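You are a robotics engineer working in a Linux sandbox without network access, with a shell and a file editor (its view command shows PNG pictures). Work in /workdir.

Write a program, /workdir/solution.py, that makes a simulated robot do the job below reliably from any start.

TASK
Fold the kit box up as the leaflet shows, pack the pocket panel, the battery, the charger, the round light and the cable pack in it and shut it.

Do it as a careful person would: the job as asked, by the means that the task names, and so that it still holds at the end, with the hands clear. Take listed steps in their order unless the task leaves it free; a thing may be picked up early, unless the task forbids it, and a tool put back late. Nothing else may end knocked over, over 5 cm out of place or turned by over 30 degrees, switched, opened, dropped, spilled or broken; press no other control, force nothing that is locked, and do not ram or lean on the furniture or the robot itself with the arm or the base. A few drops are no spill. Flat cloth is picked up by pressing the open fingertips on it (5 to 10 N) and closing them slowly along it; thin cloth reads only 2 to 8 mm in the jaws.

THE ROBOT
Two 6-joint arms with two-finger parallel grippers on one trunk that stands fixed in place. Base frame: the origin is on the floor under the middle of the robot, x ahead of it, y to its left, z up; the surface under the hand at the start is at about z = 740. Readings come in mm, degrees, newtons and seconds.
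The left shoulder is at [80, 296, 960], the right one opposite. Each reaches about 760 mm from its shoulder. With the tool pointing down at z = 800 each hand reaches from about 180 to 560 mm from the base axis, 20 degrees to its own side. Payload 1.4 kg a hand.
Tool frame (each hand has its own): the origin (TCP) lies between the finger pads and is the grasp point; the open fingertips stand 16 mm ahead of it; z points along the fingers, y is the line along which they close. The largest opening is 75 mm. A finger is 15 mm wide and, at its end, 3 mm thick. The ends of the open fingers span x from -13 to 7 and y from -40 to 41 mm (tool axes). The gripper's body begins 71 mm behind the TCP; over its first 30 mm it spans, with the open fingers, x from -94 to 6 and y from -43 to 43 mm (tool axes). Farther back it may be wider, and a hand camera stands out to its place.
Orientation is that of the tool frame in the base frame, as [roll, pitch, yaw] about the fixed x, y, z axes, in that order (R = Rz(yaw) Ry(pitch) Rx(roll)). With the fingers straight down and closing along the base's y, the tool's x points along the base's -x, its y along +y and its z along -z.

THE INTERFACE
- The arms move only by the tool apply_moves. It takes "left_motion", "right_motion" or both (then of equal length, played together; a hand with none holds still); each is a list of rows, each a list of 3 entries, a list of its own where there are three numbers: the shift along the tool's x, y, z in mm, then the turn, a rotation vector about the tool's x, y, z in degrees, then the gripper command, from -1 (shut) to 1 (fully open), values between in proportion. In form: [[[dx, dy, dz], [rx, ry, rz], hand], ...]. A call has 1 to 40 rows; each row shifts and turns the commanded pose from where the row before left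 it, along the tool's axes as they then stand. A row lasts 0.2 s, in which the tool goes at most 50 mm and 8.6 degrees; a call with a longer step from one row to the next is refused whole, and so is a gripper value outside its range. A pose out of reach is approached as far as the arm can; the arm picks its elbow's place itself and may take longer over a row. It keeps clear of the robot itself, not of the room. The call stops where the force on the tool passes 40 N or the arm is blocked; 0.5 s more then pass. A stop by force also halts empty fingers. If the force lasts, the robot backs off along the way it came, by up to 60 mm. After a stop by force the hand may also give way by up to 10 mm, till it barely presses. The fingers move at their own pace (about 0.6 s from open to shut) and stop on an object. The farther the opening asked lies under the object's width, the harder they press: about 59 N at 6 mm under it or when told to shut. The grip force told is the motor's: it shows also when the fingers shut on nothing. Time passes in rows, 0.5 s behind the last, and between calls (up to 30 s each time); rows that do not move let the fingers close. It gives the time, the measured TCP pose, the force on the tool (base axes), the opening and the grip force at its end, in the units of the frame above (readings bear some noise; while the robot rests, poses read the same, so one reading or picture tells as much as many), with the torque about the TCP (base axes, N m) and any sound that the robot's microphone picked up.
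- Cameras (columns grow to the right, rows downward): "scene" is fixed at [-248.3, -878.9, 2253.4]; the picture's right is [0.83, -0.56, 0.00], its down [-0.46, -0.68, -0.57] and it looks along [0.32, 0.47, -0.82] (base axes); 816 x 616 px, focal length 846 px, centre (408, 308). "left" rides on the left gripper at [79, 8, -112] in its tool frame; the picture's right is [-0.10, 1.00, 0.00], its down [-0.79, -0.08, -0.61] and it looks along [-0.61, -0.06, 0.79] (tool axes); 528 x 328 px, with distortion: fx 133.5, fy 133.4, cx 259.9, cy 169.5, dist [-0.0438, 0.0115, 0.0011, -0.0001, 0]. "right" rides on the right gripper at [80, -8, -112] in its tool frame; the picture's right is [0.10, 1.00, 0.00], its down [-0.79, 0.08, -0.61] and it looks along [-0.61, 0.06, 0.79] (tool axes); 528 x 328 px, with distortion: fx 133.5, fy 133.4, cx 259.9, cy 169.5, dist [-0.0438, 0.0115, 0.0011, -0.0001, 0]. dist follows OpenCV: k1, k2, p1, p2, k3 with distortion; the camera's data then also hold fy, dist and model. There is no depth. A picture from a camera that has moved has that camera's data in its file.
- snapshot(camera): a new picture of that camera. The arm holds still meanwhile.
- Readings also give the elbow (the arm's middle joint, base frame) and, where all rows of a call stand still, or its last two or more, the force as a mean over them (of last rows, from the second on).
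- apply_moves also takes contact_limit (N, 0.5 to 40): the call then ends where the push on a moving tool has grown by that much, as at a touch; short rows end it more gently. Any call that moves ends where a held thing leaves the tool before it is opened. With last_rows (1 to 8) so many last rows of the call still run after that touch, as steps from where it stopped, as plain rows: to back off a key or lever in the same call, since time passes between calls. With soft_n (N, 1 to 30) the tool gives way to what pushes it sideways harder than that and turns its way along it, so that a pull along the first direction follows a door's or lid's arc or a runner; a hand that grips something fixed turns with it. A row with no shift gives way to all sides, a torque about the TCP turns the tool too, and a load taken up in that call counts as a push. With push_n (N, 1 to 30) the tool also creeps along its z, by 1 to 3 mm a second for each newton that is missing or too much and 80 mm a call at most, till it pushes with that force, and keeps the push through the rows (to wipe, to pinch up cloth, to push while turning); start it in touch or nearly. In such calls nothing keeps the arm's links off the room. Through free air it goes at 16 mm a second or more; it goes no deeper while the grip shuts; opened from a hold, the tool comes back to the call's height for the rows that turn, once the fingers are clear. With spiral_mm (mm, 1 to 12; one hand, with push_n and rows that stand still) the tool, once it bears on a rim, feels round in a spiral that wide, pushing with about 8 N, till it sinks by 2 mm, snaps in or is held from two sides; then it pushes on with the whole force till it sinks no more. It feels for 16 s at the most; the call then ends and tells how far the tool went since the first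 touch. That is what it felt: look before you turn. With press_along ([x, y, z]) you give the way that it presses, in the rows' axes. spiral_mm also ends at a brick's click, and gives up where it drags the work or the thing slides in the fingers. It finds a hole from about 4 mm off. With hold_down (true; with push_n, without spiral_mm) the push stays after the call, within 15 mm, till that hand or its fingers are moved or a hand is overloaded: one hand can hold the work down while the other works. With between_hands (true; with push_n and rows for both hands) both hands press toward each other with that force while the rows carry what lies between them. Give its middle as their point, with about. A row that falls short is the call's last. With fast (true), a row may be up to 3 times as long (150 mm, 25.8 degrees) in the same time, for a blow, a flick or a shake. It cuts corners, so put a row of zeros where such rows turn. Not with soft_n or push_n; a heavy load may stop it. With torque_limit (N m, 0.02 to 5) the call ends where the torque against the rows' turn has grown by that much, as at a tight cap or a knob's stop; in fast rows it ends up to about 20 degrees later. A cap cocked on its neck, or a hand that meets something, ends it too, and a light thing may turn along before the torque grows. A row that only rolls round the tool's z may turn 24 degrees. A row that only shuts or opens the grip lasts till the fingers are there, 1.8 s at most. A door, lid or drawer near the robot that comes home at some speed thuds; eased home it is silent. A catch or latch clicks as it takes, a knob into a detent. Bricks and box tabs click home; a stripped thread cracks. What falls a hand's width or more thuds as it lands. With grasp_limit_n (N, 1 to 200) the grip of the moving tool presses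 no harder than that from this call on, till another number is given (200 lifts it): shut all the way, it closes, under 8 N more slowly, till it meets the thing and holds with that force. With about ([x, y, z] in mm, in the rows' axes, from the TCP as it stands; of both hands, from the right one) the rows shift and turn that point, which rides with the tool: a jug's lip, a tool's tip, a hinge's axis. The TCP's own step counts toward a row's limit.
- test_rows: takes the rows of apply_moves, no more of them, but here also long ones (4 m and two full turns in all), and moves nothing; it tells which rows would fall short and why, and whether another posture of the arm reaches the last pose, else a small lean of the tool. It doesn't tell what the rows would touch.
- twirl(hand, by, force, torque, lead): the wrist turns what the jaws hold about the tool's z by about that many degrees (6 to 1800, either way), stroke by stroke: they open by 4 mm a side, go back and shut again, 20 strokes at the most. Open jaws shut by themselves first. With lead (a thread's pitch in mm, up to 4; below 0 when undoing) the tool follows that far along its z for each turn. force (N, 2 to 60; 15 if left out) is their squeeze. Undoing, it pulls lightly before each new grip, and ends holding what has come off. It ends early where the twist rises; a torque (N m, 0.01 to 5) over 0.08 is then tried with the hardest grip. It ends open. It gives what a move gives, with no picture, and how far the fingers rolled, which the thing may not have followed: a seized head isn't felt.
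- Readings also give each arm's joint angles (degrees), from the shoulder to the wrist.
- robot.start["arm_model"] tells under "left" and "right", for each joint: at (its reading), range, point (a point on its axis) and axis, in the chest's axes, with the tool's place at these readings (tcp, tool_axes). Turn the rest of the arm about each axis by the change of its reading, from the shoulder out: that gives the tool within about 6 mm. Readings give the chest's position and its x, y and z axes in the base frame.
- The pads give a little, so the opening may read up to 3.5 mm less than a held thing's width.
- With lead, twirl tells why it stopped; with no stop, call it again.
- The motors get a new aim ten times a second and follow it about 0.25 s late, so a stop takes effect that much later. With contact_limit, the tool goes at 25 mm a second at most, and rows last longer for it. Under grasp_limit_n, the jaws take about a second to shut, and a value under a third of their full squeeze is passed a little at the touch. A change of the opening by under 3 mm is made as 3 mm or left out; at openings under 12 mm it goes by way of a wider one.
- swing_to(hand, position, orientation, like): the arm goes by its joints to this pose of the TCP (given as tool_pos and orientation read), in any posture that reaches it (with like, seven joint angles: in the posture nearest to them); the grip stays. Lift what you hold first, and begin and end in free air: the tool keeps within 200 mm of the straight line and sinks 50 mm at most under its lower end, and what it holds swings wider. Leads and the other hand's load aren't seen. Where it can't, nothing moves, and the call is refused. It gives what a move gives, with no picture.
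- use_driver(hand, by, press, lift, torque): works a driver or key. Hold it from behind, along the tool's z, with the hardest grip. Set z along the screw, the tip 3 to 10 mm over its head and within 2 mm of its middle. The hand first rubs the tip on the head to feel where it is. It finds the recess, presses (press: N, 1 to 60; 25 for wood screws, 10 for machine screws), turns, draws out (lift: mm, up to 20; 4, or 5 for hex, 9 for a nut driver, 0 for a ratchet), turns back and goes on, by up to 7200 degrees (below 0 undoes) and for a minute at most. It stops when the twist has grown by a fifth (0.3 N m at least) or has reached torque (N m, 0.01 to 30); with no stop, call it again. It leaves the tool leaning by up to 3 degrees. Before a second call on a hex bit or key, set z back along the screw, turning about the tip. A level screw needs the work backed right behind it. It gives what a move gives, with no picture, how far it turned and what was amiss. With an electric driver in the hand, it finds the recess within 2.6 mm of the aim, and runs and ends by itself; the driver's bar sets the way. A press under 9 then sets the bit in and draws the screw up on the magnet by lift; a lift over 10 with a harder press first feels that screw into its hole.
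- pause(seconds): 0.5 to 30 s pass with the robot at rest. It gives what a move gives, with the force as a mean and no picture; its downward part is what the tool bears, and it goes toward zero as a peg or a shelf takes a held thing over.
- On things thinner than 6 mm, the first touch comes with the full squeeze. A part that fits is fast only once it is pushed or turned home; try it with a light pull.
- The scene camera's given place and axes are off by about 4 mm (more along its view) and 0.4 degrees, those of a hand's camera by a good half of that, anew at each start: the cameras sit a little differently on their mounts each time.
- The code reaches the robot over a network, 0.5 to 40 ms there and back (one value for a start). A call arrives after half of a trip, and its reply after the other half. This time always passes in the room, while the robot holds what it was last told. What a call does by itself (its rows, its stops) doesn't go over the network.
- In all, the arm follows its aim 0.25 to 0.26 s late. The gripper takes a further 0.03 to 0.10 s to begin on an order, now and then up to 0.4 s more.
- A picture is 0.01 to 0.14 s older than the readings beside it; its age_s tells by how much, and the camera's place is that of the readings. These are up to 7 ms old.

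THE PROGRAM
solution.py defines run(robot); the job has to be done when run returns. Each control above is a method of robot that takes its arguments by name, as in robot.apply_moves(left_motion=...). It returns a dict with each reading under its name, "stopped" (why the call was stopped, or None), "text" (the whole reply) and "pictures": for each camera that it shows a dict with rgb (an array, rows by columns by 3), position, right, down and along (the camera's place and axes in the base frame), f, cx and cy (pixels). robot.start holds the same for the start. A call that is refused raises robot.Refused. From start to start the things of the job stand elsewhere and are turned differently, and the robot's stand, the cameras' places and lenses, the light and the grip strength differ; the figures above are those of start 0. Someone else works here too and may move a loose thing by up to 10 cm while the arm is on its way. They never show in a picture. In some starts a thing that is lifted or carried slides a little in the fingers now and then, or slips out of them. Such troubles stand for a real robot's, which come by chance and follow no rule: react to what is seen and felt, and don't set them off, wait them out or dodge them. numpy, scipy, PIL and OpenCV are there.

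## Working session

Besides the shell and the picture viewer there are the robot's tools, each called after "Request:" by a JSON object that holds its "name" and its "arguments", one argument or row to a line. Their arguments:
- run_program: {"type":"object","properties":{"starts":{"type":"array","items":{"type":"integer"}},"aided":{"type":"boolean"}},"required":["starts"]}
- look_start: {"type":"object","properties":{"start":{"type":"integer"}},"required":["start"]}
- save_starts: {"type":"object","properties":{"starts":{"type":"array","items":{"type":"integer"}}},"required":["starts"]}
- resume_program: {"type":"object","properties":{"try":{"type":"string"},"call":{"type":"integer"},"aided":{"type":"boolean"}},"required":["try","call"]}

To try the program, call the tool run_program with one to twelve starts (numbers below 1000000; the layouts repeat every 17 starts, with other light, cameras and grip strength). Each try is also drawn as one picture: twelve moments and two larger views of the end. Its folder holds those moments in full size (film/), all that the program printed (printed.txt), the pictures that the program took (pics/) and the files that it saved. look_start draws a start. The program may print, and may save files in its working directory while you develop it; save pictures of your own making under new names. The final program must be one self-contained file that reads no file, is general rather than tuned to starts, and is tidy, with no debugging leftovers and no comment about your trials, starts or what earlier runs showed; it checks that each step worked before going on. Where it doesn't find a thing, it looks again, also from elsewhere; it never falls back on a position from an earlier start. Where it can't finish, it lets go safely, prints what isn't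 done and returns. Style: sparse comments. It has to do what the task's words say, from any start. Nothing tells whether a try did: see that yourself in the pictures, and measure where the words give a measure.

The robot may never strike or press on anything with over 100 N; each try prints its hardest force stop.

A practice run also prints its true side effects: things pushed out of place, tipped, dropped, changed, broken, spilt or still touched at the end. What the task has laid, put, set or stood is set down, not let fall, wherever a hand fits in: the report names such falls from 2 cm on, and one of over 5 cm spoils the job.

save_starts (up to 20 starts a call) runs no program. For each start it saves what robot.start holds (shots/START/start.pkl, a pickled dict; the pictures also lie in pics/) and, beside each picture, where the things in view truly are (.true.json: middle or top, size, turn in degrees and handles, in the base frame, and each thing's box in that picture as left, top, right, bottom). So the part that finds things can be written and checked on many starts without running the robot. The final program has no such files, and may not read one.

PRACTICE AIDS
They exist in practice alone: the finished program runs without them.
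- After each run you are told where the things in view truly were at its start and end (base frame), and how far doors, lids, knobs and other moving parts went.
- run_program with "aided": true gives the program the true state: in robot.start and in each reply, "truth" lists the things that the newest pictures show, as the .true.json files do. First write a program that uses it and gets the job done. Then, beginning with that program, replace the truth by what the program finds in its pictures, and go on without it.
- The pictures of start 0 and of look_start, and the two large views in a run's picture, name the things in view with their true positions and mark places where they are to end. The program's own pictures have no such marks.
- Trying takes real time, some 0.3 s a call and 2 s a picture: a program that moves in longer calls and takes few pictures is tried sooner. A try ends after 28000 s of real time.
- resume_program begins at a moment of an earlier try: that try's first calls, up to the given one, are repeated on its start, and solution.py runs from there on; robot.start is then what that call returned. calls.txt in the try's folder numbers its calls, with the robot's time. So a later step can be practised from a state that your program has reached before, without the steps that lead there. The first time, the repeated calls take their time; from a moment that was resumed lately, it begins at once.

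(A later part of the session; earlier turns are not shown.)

```bash
cd /workdir; cat src/ways.py src/job.py
```

```text
def grid(xs, ys):
    return np.array([(x, y, CARD + 1) for x in xs for y in ys], float)


BASE_SPOTS = grid((-60, -30, 0, 30, 60), (-60, -30, 0, 30, 60))
LID_SPOTS = grid((-60, -30, 0, 30, 60), (-275, -250, -225, -200))
BLANK_SPOTS = grid((-60, 0, 60), (-240, -180, -120, -60, 0, 60, 120, 180))
WALL_SPOTS = np.array([(x, 89, 56.5) for x in (-70, -30, 0, 30, 70)])
# Folded card springs back by more than a third: how far each panel is bent over, and for how many seconds.
OVERFOLD = {'side': (148, 9), 'fear': (150, 3), 'bear': (160, 8), 'wing': (158, 8), 'flap': (112, 6)}
# Bending a side over leaves its ears turned outward.
EAR_SPLAY = -12


def set_after(angle):
    return 0.63 * (angle - 12)


class Lift:
    """One way to raise a panel that lies on the table: places on its outer face, and a finger that pushes there."""
    TILT, YIELD, PRY = 7, 18, (2, 6, 12, 20, 28)
    SEAT, OVERLAP = 10, 5.5  # the angle that prying leaves, and how far the fingertip then goes under the edge
    LENGTH, CHAIN, held = None, None, ()

    def __init__(self, world, name, along, flip, lean=0):
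        parent, point, self.axis, outline = PANELS[name]
        self.name, self.flip, self.cost = name, flip, abs(lean) / 4
        self.out = np.cross(EZ, self.axis)
        self.hinge = point + along * abs(self.axis)
        reach = (outline - point[:2]) @ self.out[:2]
        self.length = self.LENGTH or reach.max()
        self.bent = {crease: world.fold(crease) for crease in self.CHAIN or [name]}
        edge = apply(posed(**self.bent)[[*self.bent][-1]], self.hinge + self.length * self.out) - self.hinge
        self.now = atan2d(edge[2], edge @ self.out) * (edge[2] > 7)
        self.width = np.ptp(outline[reach < 0.1] @ self.axis[:2])
        self.R = rot(-self.TILT * self.axis) @ rot(lean * self.out) @ np.array([-flip * self.axis, flip * self.out, -EZ]).T
        self.floor = 0.0
        self.spots = BASE_SPOTS if parent == 'base' else LID_SPOTS
        self.spot_costs = np.square((self.spots - self.hinge) @ self.axis / 50)
        self.moving = [*self.bent] + [other for other in CREASES if PANELS[other][0] in self.bent]
        self.tag = f'{self.hinge[:2]} flip {self.flip} lean {lean}'  # DEV

    def place(self, angle, radius):
        return self.hinge + rot(self.axis * angle) @ (radius * self.out - CARD / 2 * EZ) + self.floor * EZ

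    def torque(self, bend):
        """N mm with which the crease resists at so many degrees past its set."""
        return self.width * np.clip(bend / self.YIELD, 0, 1) * 1.62

    def finger(self, angle, beyond=0.0, inward=0.0, onward=0.0, overlap=0.0, opening=75):
        """The outer finger's inner face, so far beyond the panel's edge."""
        force = rot(self.axis * angle) @ (onward * EZ - inward * self.out)
        point = TIP + (0, self.flip * opening / 2, -overlap)
        return Station(self.place(angle, self.length + beyond), self.R, opening, force, point)

    def above(self, height):
        return self.finger(0.75 * self.now, 3 + height * np.tan(np.radians(self.TILT))).raised(height)

    def pry(self, angle, inward):
        return self.finger(angle, 0, inward, min(self.torque(angle) / self.length, 5.5))

    def bend(self, angle):
        """The panel's edge rides on the finger's face, and later the finger's tip on the panel's face."""
        overlap, opening = np.interp(angle, (self.SEAT, 70), (self.OVERLAP, 12)), np.interp(angle, (45, 80), (75, 30))
        torque = self.torque(angle - self.SEAT) * np.interp(angle, (60, 130), (1, 0.85))
        if self.name.startswith('side'):
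            torque += np.interp(angle, (136, 148), (0, 280))  # its ears meet the blank
        if angle + self.TILT >= 90:
            return self.finger(angle, -overlap, 0, torque / (self.length - overlap), 0, opening)
        return self.finger(angle, 0, np.interp(angle, (30, 80), (6.5, 0)), torque / self.length, overlap, opening)

    def sketch(self):
        return [self.above(25), self.above(0), self.pry(self.now, 9), self.bend(22), self.bend(45),
                self.bend(90), *self.ending()]

    def ending(self):
        return [self.bend(OVERFOLD[self.name[:4]][0])]

    def swept(self):
        return [{self.name: angle} for angle in (60, 90, 115, OVERFOLD[self.name[:4]][0])]


class Roll(Lift):
    """Raises the front wall, and with the inner finger rolls the inner wall down behind it."""
    SEAT, YIELD, LENGTH, CHAIN = 3.2, 30, 111.5, ('front', 'top', 'inner')

    def __init__(self, *way):
        super().__init__(*way)
        self.moving += ['fear+', 'fear-']

    def place(self, angle, radius):
        return super().place(angle, radius - np.interp(angle, (10, 30), (0, 3.5)))

    def pry(self, angle, inward):
        return super().pry(angle, inward * np.interp(angle, (6, 20), (1, 0.7)))

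    def roll(self, angle, force=7.0, front=90):
        """The inner finger's tip on the inner wall, which is bent by this angle from the front wall."""
        top = min(0.55 * angle, angle / 4 + 45)
        inner = posed(front=front, top=top, inner=angle - top)['inner']
        place = apply(inner, (self.hinge[0], 190, 0))
        opening = 93 - place[1] + np.interp(angle, (110, 135), (18, 0)) if angle >= 90 and front == 90 else 62
        R = rx(np.interp(angle, (15, 60, 110, 150), (0, 14, 14, 7))) @ self.R
        edge = opening / 2 + np.interp(angle, (60, 100), (3, 0))
        return Station(place, R, opening, inner[:3, 2] * force, TIP - EY * self.flip * edge)

    def behind(self, front, angle):
        """Stations that take the inner finger over the half-raised wall and up to its outer face."""
        touch = self.roll(angle, 0, front - 10)
        return [touch.but(place=touch.place * (1, 1, 0) + (0, 30, 125)), touch.but(place=touch.place + (0, 30, 15)), touch]

    def sketch(self):
        if self.bent['front'] < 25:
            return super().sketch()
        return self.behind(self.bent['front'], self.bent['top'] + self.bent['inner']) + self.ending()

    def clasp(self, height, opening, lift=0.0):
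        """The outer finger against the front wall."""
        return Station((self.hinge[0], 93, height + self.floor), rx(self.TILT) @ self.R, opening, lift * EZ,
                       TIP + EY * self.flip * opening / 2)

    def pinch(self, height, down=0.0):
        return self.clasp(height, 10, -down).but(opening=0)

    def astride(self, height):
        return self.clasp(height, 10).but(opening=34)

    def ending(self):
        return [self.roll(30), self.roll(90), self.roll(130), self.clasp(8, 28)]

    def swept(self):
        return [dict(front=90, top=angle, inner=angle) for angle in (30, 45, 60)]


class Rear(Lift):
    """Raises the back wall and the lid together, by the lid's far end."""
    TILT, YIELD, PRY = 30, 30, (2, 6, 12, 20, 30, 42)
    SEAT, OVERLAP, LENGTH, CHAIN = 5, 15, 227.7, ('back', 'lid')

    def place(self, angle, radius):
        return super().place(angle, radius - np.interp(angle, (10, 30, 100), (0, 2, 4)))

    def pry(self, angle, inward):
        return super().pry(angle, inward * np.interp(angle, (2, 12), (1, 0.5)))

    def bend(self, angle):
        onward = self.torque(angle) / self.length
        if angle + self.TILT >= 90:
            return self.finger(angle, -self.OVERLAP, 1, onward)
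        return self.finger(angle, 0, 2, onward, self.OVERLAP)

    def sketch(self):
        return [self.above(45), self.above(0), self.pry(self.now, 9), *map(self.bend, (22, 45, 70, 106))]

    def swept(self):
        return [dict(back=62, lid=52)]


class Shut:
    """One way to push the lid over with the shut fingertips, near its crease."""
    name, moving, RADIUS = 'lid', ['back', 'lid', 'flap', 'wing+', 'wing-'], 40
    held = ['front', 'top', 'inner', 'fear+', 'fear-']
    spots = WALL_SPOTS

    def __init__(self, world, along, flip, lean):
        self.back, self.lid, self.along, self.cost = world.fold('back'), world.fold('lid'), along, abs(lean) / 10
        self.R = ry(lean) @ rz(90 + 90 * flip) @ DOWN
        self.spot_costs = np.square((self.spots[:, 0] - along) / 40)
        self.tag = f'{along} flip {flip} lean {lean}'  # DEV

    def push(self, back, lid, force=0.0, gap=0.0, drag=0.0):
        T = posed(back=back, lid=lid)['lid']
        R = rx(np.interp(back + lid, (45, 100, 170), (75, 40, 10))) @ self.R
        return Station(apply(T, (self.along, -144.5 - self.RADIUS, -2 - gap)), R, 0, T[:3, :3] @ (0, -drag, force))

    def sketch(self):
        return [self.push(self.back, self.lid, gap=20), self.push(70, self.lid, 3), self.push(90, 40, 4), self.push(90, 90, 8)]

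    def swept(self):
        return [dict(back=90, lid=lid) for lid in (30, 45)]


class Tuck:
    """One way to push the lid's flap in behind the front wall with the shut fingertips."""

    def __init__(self, along, flip, lean):
        self.along, self.R, self.cost = along, rx(-55) @ ry(lean) @ rz(90 + 90 * flip) @ DOWN, abs(lean) / 10 + abs(along) / 30

    def push(self, back, lid, flap, force=0.0, gap=0.0):
        T = posed(back=back, lid=lid, flap=flap)['flap']
        return Station(apply(T, (self.along, -340, -2 - gap)), self.R, 0, force * rx(-back - lid) @ EY)

    def press(self, height, force=0.0):
        return Station((self.along, 62, 57 + height), rx(25) @ self.R, 0, -force * EZ)

    def sketch(self):
        return [self.push(90, 66, 60, gap=45), self.push(88, 68, 113, 5), self.push(88, 79, 113, 5), self.press(45), self.press(0, 5)]


class Twist:
    """One way to take an ear from above and turn it in with the wrist, all the way or as a first stroke."""
    spots, held = BLANK_SPOTS, ()

    def __init__(self, world, name, now, flip, lean, skew, last):
        self.world, self.name, self.flip, self.lean = world, name, flip, lean
        self.now, self.first, self.last = now, now + skew, last
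        self.sx, self.sy = np.sign(PANELS[name][1][:2])
        self.moving, self.cost = [name, PANELS[name][0]], abs(lean) / 10 + skew / 10 + 4 * (last < 140)
        self.spot_costs = shortfall(np.linalg.norm(self.spots - PANELS[name][1], axis=1), 220)
        self.tag = f'flip {flip} lean {lean} skew {skew} last {last}'  # DEV

    def grip(self, angle, opening):
        out = rz(self.sx * self.sy * angle) @ EY * self.sy
        R = np.array([self.flip * out, self.flip * np.cross(out, EZ), -EZ]).T @ ry(self.lean)
        return Station((self.sx * 101.5, self.sy * 88.3, 39) + out * (36 + 3 * self.flip), R, opening)

    def astride(self):
        place = self.grip(self.now, 0).place
        return self.grip(self.first, 40).but(place=place + EX * self.sx * 45 * cosd(self.world.fold(self.moving[1])))

    def sketch(self):
        rest, final = set_after(self.last), OVERFOLD[self.name[:4]][0]
        second = Twist(self.world, self.name, rest, -self.flip, -self.lean, 15, final).sketch() if self.last < final else []
        turning = [self.grip(angle, 10) for angle in np.linspace(self.first, self.last, 3 if second else 6)]
        return [self.astride().raised(35), self.astride(), *turning, self.grip(rest, 36).raised(30), *second[1:8:3]]

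    def swept(self):
        return [{self.name: angle} for angle in (60, 90, 120, 150)]


# x, y and the direction of its width for each item in the box as the robot faces it, with room for the fingers.
SLOTS = {'pocket panel': (29, -34, 90), 'battery': (-58, -33, 0), 'charger': (56, 35, 0),
         'round light': (-54, 39, 0), 'cable pack': (3, 35, 0)}


def slot(world, name):
    x, y, yaw = SLOTS[name]
    return frame(rz(180 * (world.box()[1, 1] < 0)), (0, -2, CARD)) @ frame(rz(yaw), (x, y, 0))


class Grip:
    """One way to hold an item."""

    def __init__(self, world, name, around, lean):
        width, length, _ = ITEMS[name]
        self.slot, self.lean, self.width = slot(world, name), lean, length if around % 180 else width
        self.station = Station((0, 0, 4.5 + abs(lean) / 8), rz(around + 90) @ ry(lean) @ DOWN, 75)
        self.cost = abs(lean) / 9 + (self.width - width) / 15

    def sketch(self):
        return [self.station.but(opening=self.width + 4).raised(by).within(self.slot) for by in (0, 30, 70)]


def ways_for(world, name):
    flips, leans = (-1, 1), (0, -12, 12)
    if name in ITEMS:
        width, length, _ = ITEMS[name]
        arounds = range(0, 360, 30 if width == length else 90 if length < 62 else 180)
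        return [Grip(world, name, *way) for way in product(arounds, (*leans, -24, 24))]
    if name == 'front':
        return [Roll(world, name, *way) for way in product((-15, 0, 15), flips)]
    if name == 'back':
        return [Rear(world, name, *way) for way in product((-30, 0, 30), flips, (*leans, -24, 24))]
    if name == 'lid':
        return [Shut(world, *way) for way in product((-30, 0, 30), flips, (0, -15, 15, -30, 30))]
    if 'ear' in name:
        lasts = [OVERFOLD[name[:4]][0]] + [last for last in (120, 80) if set_after(last) > world.fold(name) + 15]
        return [Twist(world, name, world.fold(name), *way) for way in product(flips, (*leans, -22, 22), (0, 15), lasts)]
    alongs = {'side': (-70, -35, 0, 35, 70), 'flap': (-50, -25, 0, 25, 50), 'wing': (-48, -18, 12)}[name[:4]]
    return [Lift(world, name, *way) for way in product(alongs, flips, leans)]


HOLD_FORCE = 24.0
HOLD_TURNS, HOLD_TILTS = leanings((0, 15, 30, 42))
# Joints of the left arm for looking around; the right arm's are mirrored.
VIEWS = [(-25, 10, 100, 70, 0, 0), (-25, 5, 125, 30, 0, 0), (-20, 15, 115, 45, 15, -50), (5, 10, 110, 60, -20, -70),
         (0, 10, 110, 55, 15, 60), (25, 10, 100, 55, 0, 0)]
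ASIDE = (72, 0, 100, 70, 0, -80)


def mirrored(q):
    return {'left': np.array(q, float), 'right': np.multiply(q, (-1.0, 1, 1, 1, -1, -1))}


def nearer_hand(pose):
    return HANDS[int(pose[1, 3] < 0)]


def item_points(name):
    corners = item_outline(name)
    rim = np.vstack(np.linspace(corners, np.roll(corners, 1, 0), 32 // len(corners), False))
    return np.vstack([rim * scale + EZ * ITEMS[name][2] * level for scale, level in ((1, 0.1), (1, 1), (0.5, 1))])


class Worker:
    """Keeps track of what is on the table; one hand works on the box while the other holds it down."""

    def __init__(self, robot):
        self.world = World()
        self.arms = Arms(robot, self.world)
        self.leaflet, self.items, self.table_colours = np.zeros((0, 3)), {}, {}
        self.table_top = self.table_edge = self.hand = self.hold = None
        self.finished = set()

    def things(self, without=()):
        items = [apply(T, item_points(name)) for name, T in self.items.items() if name not in without]
        return np.vstack([self.leaflet, *items])

    def obstacles(self, without=(), **folds):
        packed = [apply(self.world.box() @ slot(self.world, name), item_points(name))
                  for name in ITEMS if name in self.finished and name not in without]
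        return np.vstack([self.things(without), card_points(self.world, without, **folds), *packed])

    def travel(self, goals, load=None):
        """Take the hands through free air to stations or joint angles. load: points that ride with the working hand."""
        arms = self.arms
        stations = {h: goal for h, goal in goals.items() if isinstance(goal, Station)}
        ends = {**goals, **{h: self.world.joints_for(h, s.pose()) for h, s in stations.items()}}
        openings = {**arms.opening, **{h: s.opening for h, s in stations.items()}}
        if min(slack(q) for q in ends.values()) < -1:
            raise Failed('a place is out of reach')
        widths = {**openings, **({} if load is None else {self.hand: arms.width(self.hand)})}
        routes = find_routes(self.world, {h: arms.commanded(h) for h in HANDS}, ends, widths, self.obstacles(), {self.hand: load})
        if not arms.swing(routes, openings, 50 if load is None else 30):
            raise Failed('an arm was held up on its way')

    def move(self, paths, step=12.0, **options):
        if not self.arms.move(paths, step, **options):
            raise Failed('a hand was held up')

    def look_around(self):
        pictures = []
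        for view in VIEWS:
            self.travel(mirrored(view))
            pictures += map(self.arms.picture, HANDS)
        self.travel(mirrored(ASIDE))
        return [self.arms.picture('scene')] + pictures

    def survey(self):
        for _ in range(3):
            pictures = self.look_around()
            world = calibrate(pictures)
            if not world:
                continue
            self.table_colours = {c: table_colour(world, [p for p in pictures if p.camera == c]) for c in (*HANDS, 'scene')}
            self.table_top, leaflet = find_surroundings(world, pictures, self.table_colours)
            if leaflet is not None:
                self.world = self.arms.world = world
                self.leaflet, self.table_edge = leaflet, MAP[self.table_top][:, 0].min()
                return self.find_items(pictures, ITEMS)
        raise Failed('the flat box or the leaflet is not to be seen')

    def find_items(self, pictures, names):
        for name in names:
            pose = find_item(self.world, pictures, self.table_colours, name, self.table_top)
            if pose is not None:
                self.items[name] = pose

    def look(self, unsure=(), cameras=HANDS):
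        """Bring the box's pose and folds up to date. Gives how far the box lies from where it was thought to."""
        before, pictures = self.world.box(), list(map(self.arms.picture, cameras))
        self.world.regain(pictures, unsure)
        counts = [self.world.absorb(pic) for pic in pictures]
        self.note('look', counts, est=True)  # DEV
        shift, turn = gap(before, self.world.box())
        return shift + 3 * turn

    def approach(self, stations):
        """Take the hands to stations given in the box's frame, or else to rest, and see where the box is."""
        self.travel({**REST, **{hand: s.within(self.world.box()) for hand, s in stations.items()}})
        if self.look() > 15:
            raise Failed('the box has moved')

    def choose(self, name):
        """The cost of the best plan for a fold, its hand and way, and a station that holds the box down meanwhile."""
        ways = ways_for(self.world, name)
        box, spots = self.world.box(), ways[0].spots
        stations = stack([stack(way.sketch()) for way in ways]).within(box)
        holds = Station(spots[:, None, None] + np.outer((0, 70), EZ), HOLD_TURNS[:, None], 0,
                        np.outer((-HOLD_FORCE, 0), EZ)).within(box)
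        unborne = 50 * (holds.place[..., 0, 0] < self.table_edge + 15) * (name != 'lid')
        standing, best = self.obstacles(ways[0].moving), (np.inf,)
        swept = np.unique(np.vstack([self.obstacles(ways[0].held, **folds) for folds in [{}] + ways[0].swept()]), axis=0)
        for hand in HANDS:
            costs, balls = hardship(self.world, hand, stations, standing)
            costs = costs.max(1) + [way.cost for way in ways]
            if costs.min() > min(best[0], 50):
                continue
            held, hold_balls = hardship(self.world, OTHER[hand], holds, swept)
            held = held.max(-1) + np.square(HOLD_TILTS / 40) + unborne
            for i in np.argsort(costs)[:10]:
                least = costs[i] + held + ways[i].spot_costs[:, None]
                for spot, turn in zip(*np.unravel_index(np.argsort(least, None)[:1500], least.shape)):
                    if least[spot, turn] > best[0] - 0.2:
                        break
                    total = least[spot, turn] + 2 * shortfall(room_between(hold_balls[spot, turn, :, None], balls[i]).min(), 45)
                    if total < best[0]:
                        best = total, hand, ways[i], Station(spots[spot], HOLD_TURNS[turn], 0)
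                        ways[i].more = np.array([costs[i], held[spot, turn], HOLD_TILTS[turn], *spots[spot, :2]])  # DEV
        return best

    def prepare(self, plan):
        """Bring one hand to the start of its way and hold the box down with the other."""
        cost, self.hand, way, hold = plan
        print('PLAN', way.name, self.hand, way.tag, 'cost', round(cost, 1), way.more)  # DEV
        holder = OTHER[self.hand]
        self.approach({self.hand: way.sketch()[0], holder: hold.raised(70)})
        hold = hold.within(self.world.box())
        self.move({holder: [hold.raised(12), hold.raised(4), hold, hold.but(force=-8 * EZ)]}, step=25)
        self.hold = hold.but(place=hold.place + self.arms.miss(holder))
        self.note('hold', self.arms.miss(holder))  # DEV
        if abs(self.arms.miss(holder)[2]) > 9:
            raise Failed('the holding hand does not bear on the card')
        return way

    def work(self, *stations, step=8.0, hold_force=HOLD_FORCE, **options):
        """Pass stations given in the box's frame. Gives how far off the last one the tool ends."""
        box = self.world.box()
        paths = {self.hand: [s.within(box) for s in stations]}
        if self.hold:
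            paths[OTHER[self.hand]] = [self.hold.but(force=(*-0.8 * s.force[:2], -hold_force)) for s in paths[self.hand]]
        for _ in range(5):
            if self.arms.move(paths, step, **options):
                return self.arms.miss(self.hand) @ box[:3, :3]
            if not self.arms.lost_grip():
                break
            # Card that gives way between the fingers reads as a lost grip.
            paths = {hand: path[-1:] for hand, path in paths.items()}
        raise Failed('a hand was held up')

    def withdraw(self, height=75):
        """Ease off and lift both hands clear of the walls."""
        paths = {}
        for hand in HANDS:
            aim = self.arms.aim(hand)
            rise = max(TABLE + height - aim.place[2], 0)
            while rise > 0 and slack(self.world.joints_for(hand, aim.raised(rise).pose())) < 0:
                rise = max(rise - 5, 0)
            paths[hand] = [aim.raised(0), aim.raised(rise / 8), aim.raised(rise)]
        self.hold = None
        self.world.loosen(3, 1)
        self.move(paths, step=25)

    def let_go(self):
        """After a mishap: stop pressing where the hands now stand, loosen their grip and lift them."""
        for _ in range(3):
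            paths = {}
            for hand in HANDS:
                T, width = self.arms.pose(hand), self.arms.width(hand)
                grips = width > self.arms.opening[hand] + 1
                paths[hand] = [Station(apply(T, TIP), T[:3, :3], min(width + 20 * grips, 75))] * 3
            try:
                self.move(paths, grasp_limit_n=200)
                return self.withdraw(85)
            except Failed:
                self.arms.wait(0.5)
```

```bash
cd /workdir; cat src/move.py src/fold.py src/pack.py
```

```text
AWKWARD = 8.0


class Mover(Worker):
    """Shifts the box on the table to where the hands can work on it."""

    def choose_touches(self, goal):
        """For each hand a station on the card, such that both can drag the box to the goal."""
        box, poses = self.world.box(), panel_poses(self.world.x[World.FOLDS])
        flat = [inside(PANELS[name][3], BLANK_SPOTS) for name in NAMES if gap(poses[name], np.eye(4))[1] < 4]
        spots = np.vstack([BLANK_SPOTS[np.any(flat, 0)]] + [WALL_SPOTS] * ('front' in self.finished))
        touches = Station(spots[:, None, None] + np.outer((0, 70), EZ), HOLD_TURNS[:, None], 0)
        options = []
        for hand in HANDS:
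            costs, balls = zip(*[hardship(self.world, hand, touches.within(T), self.with_box_at(T).obstacles()) for T in (box, goal)])
            costs, balls = np.max(costs, (0, 3)) + np.square(HOLD_TILTS / 30), np.concatenate(balls, 2)
            options.append([(costs[i, j], balls[i, j], Station(spot, HOLD_TURNS[j], 0))
                            for i, spot in enumerate(spots) for j in np.argsort(costs[i])[:6]])
        pairs = [(a[0] + b[0] + shortfall(np.linalg.norm(a[2].place - b[2].place), 250), a, b) for a, b in product(*options)]
        best = (45, None)
        for cost, a, b in sorted(pairs, key=lambda pair: pair[0]):
            if cost < best[0]:
                cost += 2 * shortfall(room_between(a[1], b[1]).min(), 45)
                best = min(best, (cost, dict(zip(HANDS, (a[2], b[2])))), key=lambda pair: pair[0])
        if not best[1]:
            raise Failed('the hands find no room to shift the box')
        print('TOUCH', round(best[0]), *[s.place[:2] for s in best[1].values()])  # DEV
        return best[1]

    def slide(self, goal):
        """Drag the box under the shut fingertips of both hands."""
        touches, paths = self.choose_touches(goal), {}
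        self.approach({hand: s.raised(70) for hand, s in touches.items()})
        box = self.world.box()
        self.move({hand: [s.within(box) for s in (touch.raised(10), touch, touch.but(force=-6 * EZ))]
                   for hand, touch in touches.items()})
        for hand, touch in touches.items():
            touch = touch.but(place=touch.place + self.arms.miss(hand) @ box[:3, :3])
            way = touch.within(goal).place - touch.within(box).place
            force = 4.5 * way / max(np.linalg.norm(way), 10) - 6 * EZ
            paths[hand] = [touch.within(between(box, goal, t)).but(force=force) for t in np.linspace(0, 1, 5)]
        self.world.put_box(goal)
        self.move(paths, 8)
        self.note('slid', *[self.arms.miss(h) for h in HANDS])  # DEV
        self.withdraw()
        self.world.loosen(10, 2)
        self.look(cameras=(*HANDS, 'scene'))

    def with_box_at(self, pose):
        trial = copy(self)
        trial.world = deepcopy(self.world)
        trial.world.put_box(pose)
        return trial

    def free_places(self):
        """Poses to which the box can be slid without meeting anything, and where the table bears it."""
        box, things = self.world.box(), cKDTree(self.things())
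        facing = np.sign(box[1, 1])
        x, y, yaw = np.mgrid[250:461:14, -70:211:28, -32:33:8].reshape(3, -1)
        poses = frame(rz(yaw + 90 - 90 * facing), np.c_[x, facing * y, 0 * x + TABLE])
        rim = np.vstack([apply(T, RIMS[name]) for name, T in panel_poses(self.world.x[World.FOLDS]).items()])

        def room(T):
            points = apply(T, rim)
            return min(things.query(points, distance_upper_bound=20)[0].min(), (points[rim[:, 2] > 40, 0] - 162).min(initial=20))

        least = min(room(box) - 1, 6)
        return [T for T in poses if apply(T, [(0, 0, 0), (0, -230, 0)])[:, 0].min() > self.table_edge + 85
                and room(T) > 12 and all(room(between(box, T, t)) > least for t in (0.15, 0.35, 0.55, 0.8))]

    def good_places(self, stages):
        """Poses of the box, in the order of how far the hands get there with the steps of these stages."""
        world, poses = deepcopy(self.world), [self.world.box(), *self.free_places()]
        merit = np.array([10.0] + [-np.dot(gap(poses[0], T), (0.02, 0.1)) for T in poses[1:]])
        alive = np.arange(len(poses))
        for stage in stages:
            worst = np.zeros(len(alive))
            for name in stage if len(alive) else ():
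                ways = [way for way in ways_for(world, name) if way.cost < (6 if 'ear' in name else 3)]
                stations = stack([stack(way.sketch()) for way in ways])
                stations = stack([stations.within(poses[i]) for i in alive])
                costs = [hardship(world, hand, stations, self.things())[0].max(2) + [way.cost for way in ways]
                         for hand in ([nearer_hand(self.items[name])] if name in self.items else HANDS)]
                costs = np.min(costs, (0, 2))
                merit[alive] += np.maximum(2 * AWKWARD - costs, 0) * (0.4 if name in ITEMS else 1)
                worst = np.maximum(worst, costs)
            for name in set(stage) & set(CREASES):
                world.expect(name, 37 if name == 'back' else 90, 1)
                for ear in ('fear', 'bear') if 'side' in name else ():
                    world.expect(ear + name[-1], EAR_SPLAY, 1)
            alive = alive[worst < 1.5 * AWKWARD]
            alive = alive[np.argsort(-merit[alive])[:120]]
        return [poses[i] for i in np.argsort(-merit) if merit[i] > 0]

    def relocate(self, stages, cost_of):
        """Shift the box to where the next step and many later ones are easy. False if it is best left."""
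        cost, goal = 45, self.world.box()
        for pose in self.good_places(stages)[:10]:
            cost, goal = min((cost, goal), (cost_of(self.with_box_at(pose)), pose), key=lambda pair: pair[0])
            if cost < AWKWARD:
                break
        print('PLACE', round(cost), np.r_[goal[:2, 3], atan2d(goal[1, 0], goal[0, 0])].round())  # DEV
        if np.dot(gap(self.world.box(), goal), (1, 3)) < 6:
            return False
        self.slide(goal)
        return True


class Folder(Mover):
    def push_edge(self, way, *stations, step=8.0):
        miss = self.work(*stations, step=step)
        self.note('edge', miss)  # DEV
        if miss @ way.out < -12:
            raise Failed('the finger slipped over the edge')

    def pry(self, way):
        """Work a flat panel's edge off the table by friction until the fingertip fits under it."""
        finger = way.finger
        way.floor = self.work(*map(way.above, (12, 4, 0)), finger(0, 3, 0, -8), step=14)[2]
        self.note('down', round(way.floor, 1))  # DEV
        if way.floor < -2:
            way.floor += self.work(finger(0, 3, 0, -8))[2]
            self.note('down', round(way.floor, 1))  # DEV
        self.push_edge(way, finger(0, 2, 2, -2), finger(0, 0, 9, -1.5), finger(0, 0, 9, -1), *[way.pry(angle, 9) for angle in (2, 5, 8)])
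        self.push_edge(way, finger(3, 0, 6), finger(2), finger(2, 2), finger(0, 2, 0, -4), finger(0, 2, 0, -4),
                       finger(0, 0, 8, -2), finger(0, 0, 8, -1), *[way.pry(angle, 8.5) for angle in way.PRY])
        self.work(way.pry(way.PRY[-2], 7), finger(way.SEAT + 5, 0, 4, 1), finger(way.SEAT, 0, 1), finger(way.SEAT, 4),
                  finger(way.SEAT, 4, overlap=way.OVERLAP))
        self.note('rel')  # DEV

    def lift_edge(self, way):
        """Get the outer finger under a panel's edge and raise it half-way."""
        for crease, angle in way.bent.items():
            self.world.expect(crease, angle, 10)
        if way.now:
            self.work(way.above(10), way.finger(0.75 * way.now, 6), way.finger(0.9 * way.now, 6, overlap=way.OVERLAP))
        else:
            self.pry(way)
        first = way.now or way.SEAT
        self.push_edge(way, *map(way.bend, [first, first] + [angle for angle in (15, 22, 30, 45) if angle > first]), step=6)

    def fold_flat(self, way):
        """Raise a panel, and bend it so far over that it springs back to upright."""
        most, seconds = OVERFOLD[way.name[:4]]
        self.lift_edge(way)
        miss = self.work(*[way.bend(angle) for angle in (*np.linspace(max(55, way.now + 10), most - 12, 8), most)], step=10)
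        self.note('over', miss)  # DEV
        station = way.bend(most)
        for _ in range(round(seconds / 1.5)):
            ahead = miss @ unit(station.force)
            station = station.but(force=unit(station.force) * np.clip(0.88 * np.linalg.norm(station.force) - 0.7 * ahead, 3, 14))
            miss = self.work(*[station] * 5)
            self.note('held', round(ahead, 1), station.force)  # DEV
        back = [way.bend(most - by) for by in (6, 14, 24, 38)]
        self.work(*[s.but(force=s.force * share) for s, share in zip(back, (0.4, 0.2, 0, 0))],
                  way.finger(set_after(most), -8, opening=55), way.finger(set_after(most) - 25, -2, opening=60), step=10)
        self.world.expect(way.name, set_after(most) + 2, 6)
        for ear in way.moving[1:]:
            self.world.expect(ear, EAR_SPLAY, 3)

    def fold_ear(self, way):
        rest = set_after(way.last)
        miss = self.work(way.astride().raised(20), way.astride(), step=12, hold_force=12)
        self.note('astride', miss)  # DEV
        if miss[2] > 7:
            raise Failed('a finger came down on the ear')
        miss = self.work(*[way.grip(way.first, 0)] * 3, *[way.grip(a, 0) for a in np.linspace(way.first, way.last, 8)],
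                         step=20, hold_force=14)
        self.note('ear', miss, self.arms.width(self.hand))  # DEV
        if self.arms.width(self.hand) < 0.8:
            raise Failed('the ear is not between the fingers')
        self.arms.wait(OVERFOLD[way.name[:4]][1])
        self.work(*[way.grip(a, 0) for a in np.linspace(way.last, rest, 4)[1:]], *[way.grip(rest, 36)] * 3, step=20, hold_force=12)
        self.world.expect(way.name, rest, 5)

    def fold_front(self, way):
        """Raise the front wall, roll the inner wall over the ears, and press its tabs into their slots."""
        front, bent = way.bent['front'], way.bent['top'] + way.bent['inner']
        if front < 25:
            self.lift_edge(way)
            miss = self.work(*[way.bend(angle) for angle in (55, 65, 75, 85, 95, 105)], step=12)
            self.note('up', miss)  # DEV
            self.work(way.finger(90, -10, 0, 1.5, 0, 40), way.finger(70, -6, opening=60), way.finger(45, 0, opening=60),
                      way.finger(45, 0, opening=60).raised(35), step=15)
            front, bent = 43, 12
        self.work(*way.behind(front, bent), step=15)
        self.note('behind')  # DEV
        for crease, angle in zip(way.CHAIN, (49, 48, 15)):
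            self.world.expect(crease, angle, 15)
        miss = self.work(*[way.roll(bent, 3.3, angle) for angle in np.linspace(front + 12, 90, 4)],
                         *map(way.roll, np.linspace(bent + 25, max(90, bent + 25), 4)), step=12)
        self.note('roll90', miss)  # DEV
        down = [way.roll(angle) for angle in (105, 120, 135, 148)]
        miss = self.work(*[s.but(force=s.force * (1, 0, 1) - pull * EY) for s, pull in zip(down, (1, 2, 3, 3))], step=6)
        self.note('roll148', miss)  # DEV
        self.work(way.clasp(8, 28, -10), *[way.pinch(8)] * 6, step=4)
        self.note('squeezed')  # DEV
        self.seat_tabs(way)
        self.finished.add('front')
        for name in ('front', 'top', 'inner', 'side+', 'side-', 'fear+', 'fear-'):
            self.world.expect(name, 90, 1)

    def seat_tabs(self, way):
        """Stroke the inner wall down in a light grip, then press on its top, till the tabs have clicked."""
        self.arms.heard, top = '', Station((way.hinge[0], 85, 57 + way.floor), way.R, 0)
        for _ in range(3):
            self.work(way.astride(15), *[way.astride(15)] * 2, step=15)
            self.work(*[way.pinch(15)] * 8, *[way.pinch(13, 24)] * 3, grasp_limit_n=8)
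            self.note('stroked')  # DEV
            self.work(*[way.astride(10)] * 3, way.astride(72), *[top.raised(15)] * 2, top.raised(3), top,
                      *[top.but(force=-22 * EZ)] * 3, top, top.raised(15), step=15, hold_force=20, grasp_limit_n=200)
            self.note('pressed')  # DEV
            if 'click' in self.arms.heard:
                return
            self.work(*[way.astride(72)] * 3)
        raise Failed('the tabs did not click into their slots')

    def fold_back(self, way):
        """Bring the back wall upright; left alone, it sinks back half-way with the lid."""
        self.lift_edge(way)
        miss = self.work(*map(way.bend, np.linspace(max(60, way.now + 10), 106, 4)), step=15)
        self.note('100', miss)  # DEV
        self.arms.wait(6)
        self.work(*[way.bend(angle).but(force=0 * EZ) for angle in (85, 70, 55)], way.finger(50, 15), way.finger(45, 40), step=15)
        self.world.expect('back', 37, 5)
        self.world.expect('lid', 10, 5)

    def fold_lid(self, way):
        """Push the lid over till its wings are between the walls, tuck its flap in and press it level."""
        pusher, tucker, box = self.hand, OTHER[self.hand], self.world.box()
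        tucks = [Tuck(*tuck) for tuck in product((-30, 0, 30), (-1, 1), (0, -15, 15, -30, 30))]
        costs = hardship(self.world, tucker, stack([stack(tuck.sketch()) for tuck in tucks]).within(box), self.leaflet)[0]
        tuck = tucks[np.argmin(costs.max(1) + [tuck.cost for tuck in tucks])]
        rising = [way.push(way.back + t * (90 - way.back), way.lid + t * 5, t * 4.5) for t in np.linspace(0, 1, 5)]
        miss = self.work(*rising, way.push(90, max(30, way.lid), 4.5), way.push(90, 50, 4), way.push(90, 50, 4, drag=-2), hold_force=18)
        self.note('50', miss)  # DEV
        up, self.hold = self.hold.raised(8), None
        self.move({tucker: [up.raised(-8), up, up.but(place=up.place + 50 * box[:3, 1])]})
        self.move({tucker: [tuck.push(90, 66, 60, gap=45).within(box)]}, 25)
        self.work(way.push(90, 66, 3.5))
        self.world.expect('back', 89, 2)
        self.world.expect('lid', 63, 5)
        self.world.loosen(4, 1)
        self.look(['lid'])
        lid, flap, box = self.world.fold('lid'), self.world.fold('flap'), self.world.box()
        self.move({tucker: [tuck.push(90, lid, flap, gap=12).within(box), tuck.push(90, lid, flap, 0.5).within(box)]}, 8)
        steps = ((89, 68, 80, 2.5, 3.5), (89, 68, 97, 4, 3.5), (88, 69, 113, 5.5, 3.5), (88, 74, 113, 5.5, 4),
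                 (88, 79, 113, 5.5, 5), (88, 80, 95, 1, 4))
        self.move({tucker: [tuck.push(*step[:4]).within(box) for step in steps],
                   pusher: [way.push(90, lid, push, drag=force / 3).within(box) for _, lid, _, force, push in steps]}, 4)
        self.note('tucked', self.arms.miss(tucker), self.arms.miss(pusher))  # DEV
        free = tuck.push(88, 80, 90, gap=14)
        self.move({tucker: [free.within(box), free.raised(35).within(box)],
                   pusher: [way.push(90, 80).within(box), way.push(90, 78, gap=30).within(box)]})
        self.move({tucker: [s.within(box) for s in (tuck.press(45), tuck.press(25, 1), tuck.press(0, 2))]}, 8)
        self.note('pressed', self.arms.miss(tucker))  # DEV
        self.move({tucker: [tuck.press(45).within(box)]})
        for name, angle, spread in (('back', 88, 2), ('lid', 92, 4), ('flap', 88, 3)):
            self.world.expect(name, angle, spread)


SQUEEZE = 30.0


class Packer(Folder):
    def check_packed(self, name):
        """An item is packed when it lies near its slot, clear of where the lid's wings and flap come down."""
        pose = inv(self.world.box()) @ self.items[name]
        x, y, _ = apply(pose, item_outline(name)).T
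        if abs(x).max() < 90 and y.min() > -88 and y.max() < 75 and gap(pose, slot(self.world, name))[0] < 12:
            self.finished.add(name)
            del self.items[name]

    def sight(self, hand, name, near, reach, floor=None):
        """Where this hand's camera shows an item within reach of a place, or None."""
        if floor is None:
            floor = CARD * (abs(apply(inv(self.world.box()), near)[:2]).max() < 100)
        area = self.table_top & (np.linalg.norm((MAP - near)[..., :2], axis=-1) < reach)
        pose = find_item(self.world, [self.arms.picture(hand)], self.table_colours, name, area, floor)
        self.note('sight', None if pose is None else np.r_[pose[:3, 3], atan2d(pose[1, 0], pose[0, 0])], self.arms.robot.item(name))  # DEV
        return pose

    def seek(self, name):
        self.items.pop(name, None)
        self.find_items(self.look_around(), [name])
        if name not in self.items:
            raise Failed(f'the {name} is not to be seen')

    def choose_grip(self, name, pose):
        """The cost of the best way to pack an item, its hand, and its grip as it takes and as it leaves the item."""
        grips, plans = ways_for(self.world, name), []
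        pairs = [[a.cost if (a.lean, a.width) == (b.lean, b.width) else np.inf for b in grips] for a in grips]
        taking = stack([stack([grip.station, grip.station.raised(50)]) for grip in grips]).within(pose)
        leaving = stack([stack(grip.sketch()) for grip in grips]).within(self.world.box())
        for hand in HANDS:
            taken = hardship(self.world, hand, taking, self.obstacles([name]), spare=6)[0].max(1)
            left = hardship(self.world, hand, leaving, self.obstacles(ITEMS), spare=6)[0].max(1)
            total = taken[:, None] + left + pairs + 4 * (hand != nearer_hand(pose))
            i, j = np.unravel_index(total.argmin(), total.shape)
            plans.append((total.min(), hand, grips[i], grips[j], left.min()))
        return min(plans, key=lambda plan: plan[0])

    def draw_nearer(self, name):
        """Drag an item under the shut fingertips to where it can be taken."""
        pose, points, (turns, tilts) = self.items[name], self.obstacles([name]), leanings((0, 15, 25, 35, 45))
        tree, hand, plans = cKDTree(points), nearer_hand(pose), []
        touch = Station(apply(pose, ITEMS[name][2] * EZ), turns, 0)
        for heading, far in product(range(0, 360, 30), (40, 80, 120)):
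            shift = rz(heading) @ EX * far
            trail = apply(pose, item_points(name)) + np.linspace(0.3 * shift, shift, 6)[:, None]
            if tree.query(trail)[0].min() > 8 and trail[..., 0].min() > self.table_edge + 10:
                costs = np.max([hardship(self.world, hand, touch.but(place=touch.place + by), points)[0]
                                for by in (30 * EZ, 0, shift)], 0) + tilts / 20
                later = self.choose_grip(name, frame(None, 0.85 * shift) @ pose)[0]
                plans.append((costs.min() + min(later, 30 + later / 100) + far / 100, turns[costs.argmin()], shift))
        cost, R, shift = min(plans, key=lambda plan: plan[0], default=(np.inf, None, None))
        print('DRAG', hand, round(cost, 1), shift)  # DEV
        if cost > 60:
            raise Failed(f'the {name} is out of reach')
        self.hand, touch = hand, touch.but(R=R)
        self.travel({hand: touch.raised(30), OTHER[hand]: REST[OTHER[hand]]})
        seen = self.sight(hand, name, pose[:3, 3], 40)
        touch = touch.but(place=apply(pose if seen is None else seen, ITEMS[name][2] * EZ))
        self.move({hand: [touch.raised(6), touch, touch.but(force=-4 * EZ)]}, 8)
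        touch = touch.but(place=touch.place + self.arms.miss(hand), force=2.5 * unit(shift) - 5 * EZ)
        self.note('touch', self.arms.miss(hand))  # DEV
        end = touch.but(place=touch.place + shift)
        self.move({hand: [touch, end, end.raised(0), end.raised(45)]}, 8)
        self.items[name] = frame(None, shift) @ pose

    def take(self, name, grip):
        """Pick an item up. False if it is not where it was thought to be."""
        hand, pose = self.hand, self.items[name]
        self.travel({**REST, hand: grip.raised(50).within(pose)})
        seen = self.sight(hand, name, self.items.pop(name)[:3, 3], 140)
        if seen is None:
            return False
        like = np.arange(0, 360, 1 if ITEMS[name][0] == ITEMS[name][1] else 180)
        seen = min(seen @ frame(rz(like)), key=lambda T: gap(T, pose)[1])
        if np.max(np.divide(gap(seen, pose), (20, 12))) > 1:
            self.items[name] = seen
            return False
        around = grip.within(seen)
        self.move({hand: [around.raised(40), around.raised(20), around, around]}, 10)
        self.note('around', self.arms.miss(hand))  # DEV
        if self.arms.miss(hand)[2] > 7:
            raise Failed(f'a finger came down on the {name}')
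        shut = around.but(opening=0)
        self.move({hand: [shut] * 6 + [shut.raised(8), shut.raised(35)]}, grasp_limit_n=SQUEEZE)
        self.note('lifted', self.arms.miss(hand))  # DEV
        if self.arms.width(hand) < 10:
            raise Failed(f'the {name} is not in the hand')
        return True

    def stow(self, name, grip):
        hand, grip, place = self.hand, grip.but(opening=0), slot(self.world, name)
        self.travel({hand: grip.raised(70).within(self.world.box() @ place)}, apply(inv(grip.pose()), item_points(name)))
        self.world.loosen(1, 0.3)
        if self.look() > 15:
            return self.stow(name, grip)
        held = self.arms.pose(hand) @ inv(grip.pose())
        seen = self.sight(hand, name, held[:3, 3], 50, held[2, 3] - TABLE)
        if seen is not None:
            along = unit(np.cross(grip.R[:, 1], EZ))
            slid = np.clip(apply(inv(held), seen[:3, 3]) @ along, -30, 30)
            print('slid', round(slid, 1))  # DEV
            grip = grip.but(place=grip.place - along * slid * (abs(slid) > 3))
        down = grip.within(self.world.box() @ place)
        self.move({hand: [down.raised(66), down.raised(24)]}, 14)
        miss = self.arms.miss(hand)
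        down = down.but(place=down.place - np.clip(miss, -5, 5))
        self.move({hand: [down.raised(22), down.raised(4), down, down.but(force=-3 * EZ)]}, 6)
        self.note('laid', miss, self.arms.miss(hand))  # DEV
        down = down.raised(max(self.arms.miss(hand)[2] - 1, 0)).but(opening=self.arms.width(hand) + 8)
        self.move({hand: [down] * 5 + [down.raised(20), down.raised(70), *[down.raised(70).but(opening=75)] * 2]}, grasp_limit_n=200)
        seen = self.sight(hand, name, down.place, 60)
        if seen is not None:
            self.items[name] = seen
```

```bash
cd /workdir; cat src/top.py src/logr.py src/dev.py tmp/dry.py exp/all.py tmp/ed.py
```

```text
STAGES = (('side+', 'side-'), ('fear+', 'fear-', 'bear+', 'bear-'), ('front',), ('wing+', 'wing-'), ('flap',), ('back',),
          tuple(ITEMS), ('lid',))
# The least angle at which a fold that is let go counts as made.
ENOUGH = {'side': 82, 'fear': 72, 'bear': 80, 'wing': 84, 'flap': 45, 'back': 22, 'lid': 86}


class Job(Packer):
    def left_to_do(self):
        """The steps still open, stage by stage. A fold that was made is only taken up again if it has clearly come undone."""
        for name in CREASES:
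            if name[:4] in ENOUGH:
                beyond = self.world.fold(name) - ENOUGH[name[:4]]
                if beyond >= 0:
                    self.finished.add(name)
                elif beyond < -25:
                    self.finished.discard(name)
        return [names for stage in STAGES if (names := [name for name in stage if name not in self.finished])]

    def plan(self, names):
        plans = []
        for name in names:
            plans.append(self.choose(name))
            if plans[-1][0] < AWKWARD:
                break
        return min(plans, key=lambda plan: plan[0])

    def fold_next(self, names, later):
        def relocate():
            return self.relocate([names, *later], lambda trial: trial.plan(names)[0])

        if self.world.x[World.FOLDS].max() < 10:
            relocate()
        plan = self.plan(names)
        for _ in range(3):
            if plan[0] < 1.5 * AWKWARD or not relocate():
                break
            plan = self.plan(names)
        if plan[0] > 45:
            raise Failed('the hands find no room')
        way = self.prepare(plan)
        {Lift: self.fold_flat, Twist: self.fold_ear, Roll: self.fold_front, Rear: self.fold_back, Shut: self.fold_lid}[type(way)](way)
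        self.withdraw()
        self.look([way.name])
        self.mark(way.name)  # DEV

    def pack_next(self, names, later):
        name = names[0]
        if name not in self.items:
            self.seek(name)
        else:
            pose = self.items[name]
            cost, self.hand, taking, leaving, cramped = self.choose_grip(name, pose)
            print('GRIP', name, self.hand, round(cost, 1), taking.width, taking.lean)  # DEV
            if cost < 25:
                if self.take(name, taking.station):
                    self.stow(name, leaving.station)
            elif cramped < 20 or not self.relocate([names, *later], lambda trial: trial.choose_grip(name, pose)[-1]):
                self.draw_nearer(name)
        if name in self.items:
            self.check_packed(name)
        self.mark(name)  # DEV

    def recover(self, names):
        self.let_go()
        self.travel(mirrored(VIEWS[0]))
        related = {'front': ['top', 'inner', 'fear+', 'fear-'], 'back': ['lid'], 'lid': ['back', 'lid']}.get(names[0], [])
        self.look([name for name in names if name in CREASES] + related, (*HANDS, 'scene'))

    def do(self):
        if self.table_top is None:  # DEV
            self.survey()
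            self.mark('cal')  # DEV
        tries = Counter()
        while stages := self.left_to_do():
            names, packing = stages[0], stages[0][0] in ITEMS
            tries[tuple(names)] += 1
            if tries[tuple(names)] > (12 if packing else 4):
                raise Failed('a step keeps failing')
            try:
                (self.pack_next if packing else self.fold_next)(names, stages[1:])
            except Failed as trouble:
                print(f'Trying again, as {trouble}.')
                self.recover(names)
        self.travel(REST)


import pickle, time
np.set_printoptions(precision=1, suppress=True, linewidth=200)
class Logged:
    def __init__(s, robot):
        s.r = robot; s.start = robot.start; s.Refused = robot.Refused
        s.log = [('start', {}, s.strip(robot.start))]; s.n = 0; s.t0 = time.time()
        s.truth = {t['name']: t for t in robot.start.get('truth', [])}; s.fresh = set(s.truth)
    def strip(s, r):
        r = dict(r); r['pictures'] = {k: {a: b for a, b in v.items() if a != 'rgb'} for k, v in r.get('pictures', {}).items()}
        return r
    def __getattr__(s, name):
        def f(**kw):
            r = getattr(s.r, name)(**kw); s.n += 1
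            s.log.append((name, kw, s.strip(r)))
            s.fresh = set()
            for t in r.get('truth', []): s.truth[t['name']] = t; s.fresh.add(t['name'])
            return r
        return f
    def save(s):
        pickle.dump(s.log, open('log.pkl', 'wb')); print('real', round(time.time() - s.t0), 'cpu', round(time.process_time()))
    def state(s):
        if not s.truth: return ''
        b = s.truth['kit box']
        return f"#{s.n} b{b['centre'][0]:.0f},{b['centre'][1]:.0f},{wrap(b['yaw'] + 180):.0f}{' TILT%d' % b['tilt'] if b['tilt'] else ''} " + ' '.join(''.join(w[0] for w in n.split()[2:]).replace('bw','BW').replace('fw','FW') + f"={s.truth[n]['now']:.0f}" for n in sorted(s.truth) if 'now' in s.truth[n] and s.changed(n))
    def item(s, n):
        t = s.truth.get(n) if n in s.fresh else None
        return f"true {t['centre']} {t['yaw']}{' TILT%d' % t['tilt'] if t['tilt'] else ''}" if t else ''
    told = {}
    def changed(s, n):
        if abs(s.truth[n]['now'] - s.told.get(n, 0)) < 1.3: return False
        s.told[n] = s.truth[n]['now']; return True


import base64, zlib, traceback
def _note(j, tag, *more, est=False):
    r = j.arms.robot; a = j.arms; w = j.world; extra = ''
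    if est:
        extra = f"| est {w.x[World.BOX][[0, 1, 5]]} " + ' '.join(f"{n}={w.fold(n):.0f}~{np.sqrt(w.P[68 + i, 68 + i]):.0f}" for i, n in enumerate(CREASES) if abs(w.fold(n)) > 1.5)
    elif j.hand: extra = f"F {a.force(j.hand) @ w.box()[:3, :3]} w{a.width(j.hand):.0f}"
    print(f"{a.reply['clock']:.0f}s", tag, *more, r.state(), extra, *[f'[{k}]' for k in ('click', 'thud', 'crack') if k in a.reply['text']])
Worker.note = _note
Top = globals().get('Job', globals().get('Packer', Folder))
class Dev(Top):
    def __init__(s, robot):
        super().__init__(robot); s.r = robot; s.marks = {}
        if STATE:
            d = pickle.loads(zlib.decompress(base64.b64decode(STATE)))
            un = lambda v: Station(**v['ST']) if isinstance(v, dict) and 'ST' in v else v
            s.world.x, s.world.P, s.arms.command, s.arms.opening, s.arms.settled, robot.n = d[:6]
            s.arms.station = {h: un(v) for h, v in d[6].items()}
            vars(s).update({k: un(v) for k, v in d[7].items()})
    def mark(s, name):
        en = lambda v: {'ST': vars(v)} if isinstance(v, Station) else v
        d = (s.world.x, s.world.P, s.arms.command, s.arms.opening, s.arms.settled, s.r.n, {h: en(v) for h, v in s.arms.station.items()},
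             {k: en(v) for k, v in vars(s).items() if k not in ('world', 'arms', 'r', 'marks')})
        s.marks[name] = (s.r.n, base64.b64encode(zlib.compress(pickle.dumps(d))).decode())
        print('MARK', name, s.r.n)
    def truebox(s):
        b = s.r.truth['kit box']; return np.array([*b['centre'][:2], 0, 0, 0, wrap(b['yaw'] + 180)])
    def truecal(s):
        w = s.world
        s.travel(REST)
        w.reset(World.BOX, s.truebox(), [.3, .3, 0, 0, 0, .3])
        s.look('scene')
        c = apply(w.box(), (0, -75, 0))
        for side, pitch, roll, z in [(0, 0, 0, 130), (25, -20, 80, 90), (0, -30, -80, 90), (30, 10, -60, 60), (-15, 0, 70, 60), (0, -35, 0, 60)]:
            goals = {}
            for h in HANDS:
                k = SIDE[h]; p = c + w.box()[:3, 1] * np.sign(w.box()[1, 1]) * k * 170 + (0, 0, z)
                q = ik(h, frame(rz(atan2d(p[1] - 300 * k, p[0] - 60)) @ ry(pitch) @ rx(-k * side) @ rz(-k * roll) @ DOWN, p))
                if slack(q) > 5: goals[h] = q
            if goals: s.travel(goals); print([w.absorb(s.arms.picture(h)) for h in goals], end=' ')
        s.mark('cal')
    def snap(s, *cams):
        for c in cams or ('scene', 'left', 'right'): s.arms.picture(c)
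def run(robot):
    import sys; keep = sys.stdout; sys.stdout = open('out.txt', 'w')
    robot = Logged(robot); d = Dev(robot)
    try: main(d)
    except Failed as e: print('FAILED', e, [f.name for f in traceback.extract_tb(e.__traceback__)][2:])
    except Exception: print(traceback.format_exc()[-700:])
    finally: robot.save(); pickle.dump(d.marks, open('marks.pkl', 'wb')); sys.stdout.close(); sys.stdout = keep
import os;os.environ['OMP_NUM_THREADS']=os.environ['OPENBLAS_NUM_THREADS']='1'
exec(open('tmp/lib.py').read())
import io,contextlib,re,traceback
from multiprocessing import Pool
S=pickle.load(open('tmp/surr.pkl','rb'));WW=pickle.load(open('tmp/worlds.pkl','rb'))
def f(s):
    j=fake(Job,0,0,0);j.world.x[:68]=WW[s][0][:68];j.table_top,j.leaflet,j.table_colours,j.items=S[s];j.table_edge=MAP[j.table_top][:,0].min()
    where=dict(j.items)
    def sight(hand,name,near,reach,floor=None):
        if reach==50:return None
        if reach==60:return j.world.box()@slot(j.world,name)
        return frame(where[name][:3,:3],near)
    j.sight=sight;w0=j.arms.width;j.arms.width=lambda h:max(w0(h),2,40*(j.world.fold('back')>20))
    b=io.StringIO();t=time.process_time()
    def stop():raise KeyError
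    j.let_go=stop
    with contextlib.redirect_stdout(b):
        try:j.do()
        except KeyError:pass
        except Exception:print(traceback.format_exc()[-600:])
    o=b.getvalue()
    o=re.sub(r'PLAN (\S+) (.).* cost (\S+)\.\d .*',r'\1:\2\3',o);o=re.sub(r'GRIP (....).* (.)(eft|ight) (\d+)\.\d (\d+).*',r'\1:\2\4',o)
    return f'{s} [{time.process_time()-t:.0f}s sim {j.arms.robot.t:.0f}] '+o.replace('\n',' ')
if __name__=='__main__':
    for o in Pool(2).imap(f,eval(sys.argv[1])):print(o,flush=True)
def main(d):
    d.do()

def sub(f,a,b,n=1):
    f=f if '/' in f or '.' in f else f'src/{f}.py'
    s=open(f).read(); assert s.count(a)>=1,(f,a); assert n==0 or s.count(a)==1,('many',f,a); open(f,'w').write(s.replace(a,b))
def block(f,start,end,new):
    f=f if '/' in f or '.' in f else f'src/{f}.py'
    s=open(f).read(); i=s.index(start); j=s.index(end,i+1) if end else len(s); open(f,'w').write(s[:i]+new+s[j:])
```

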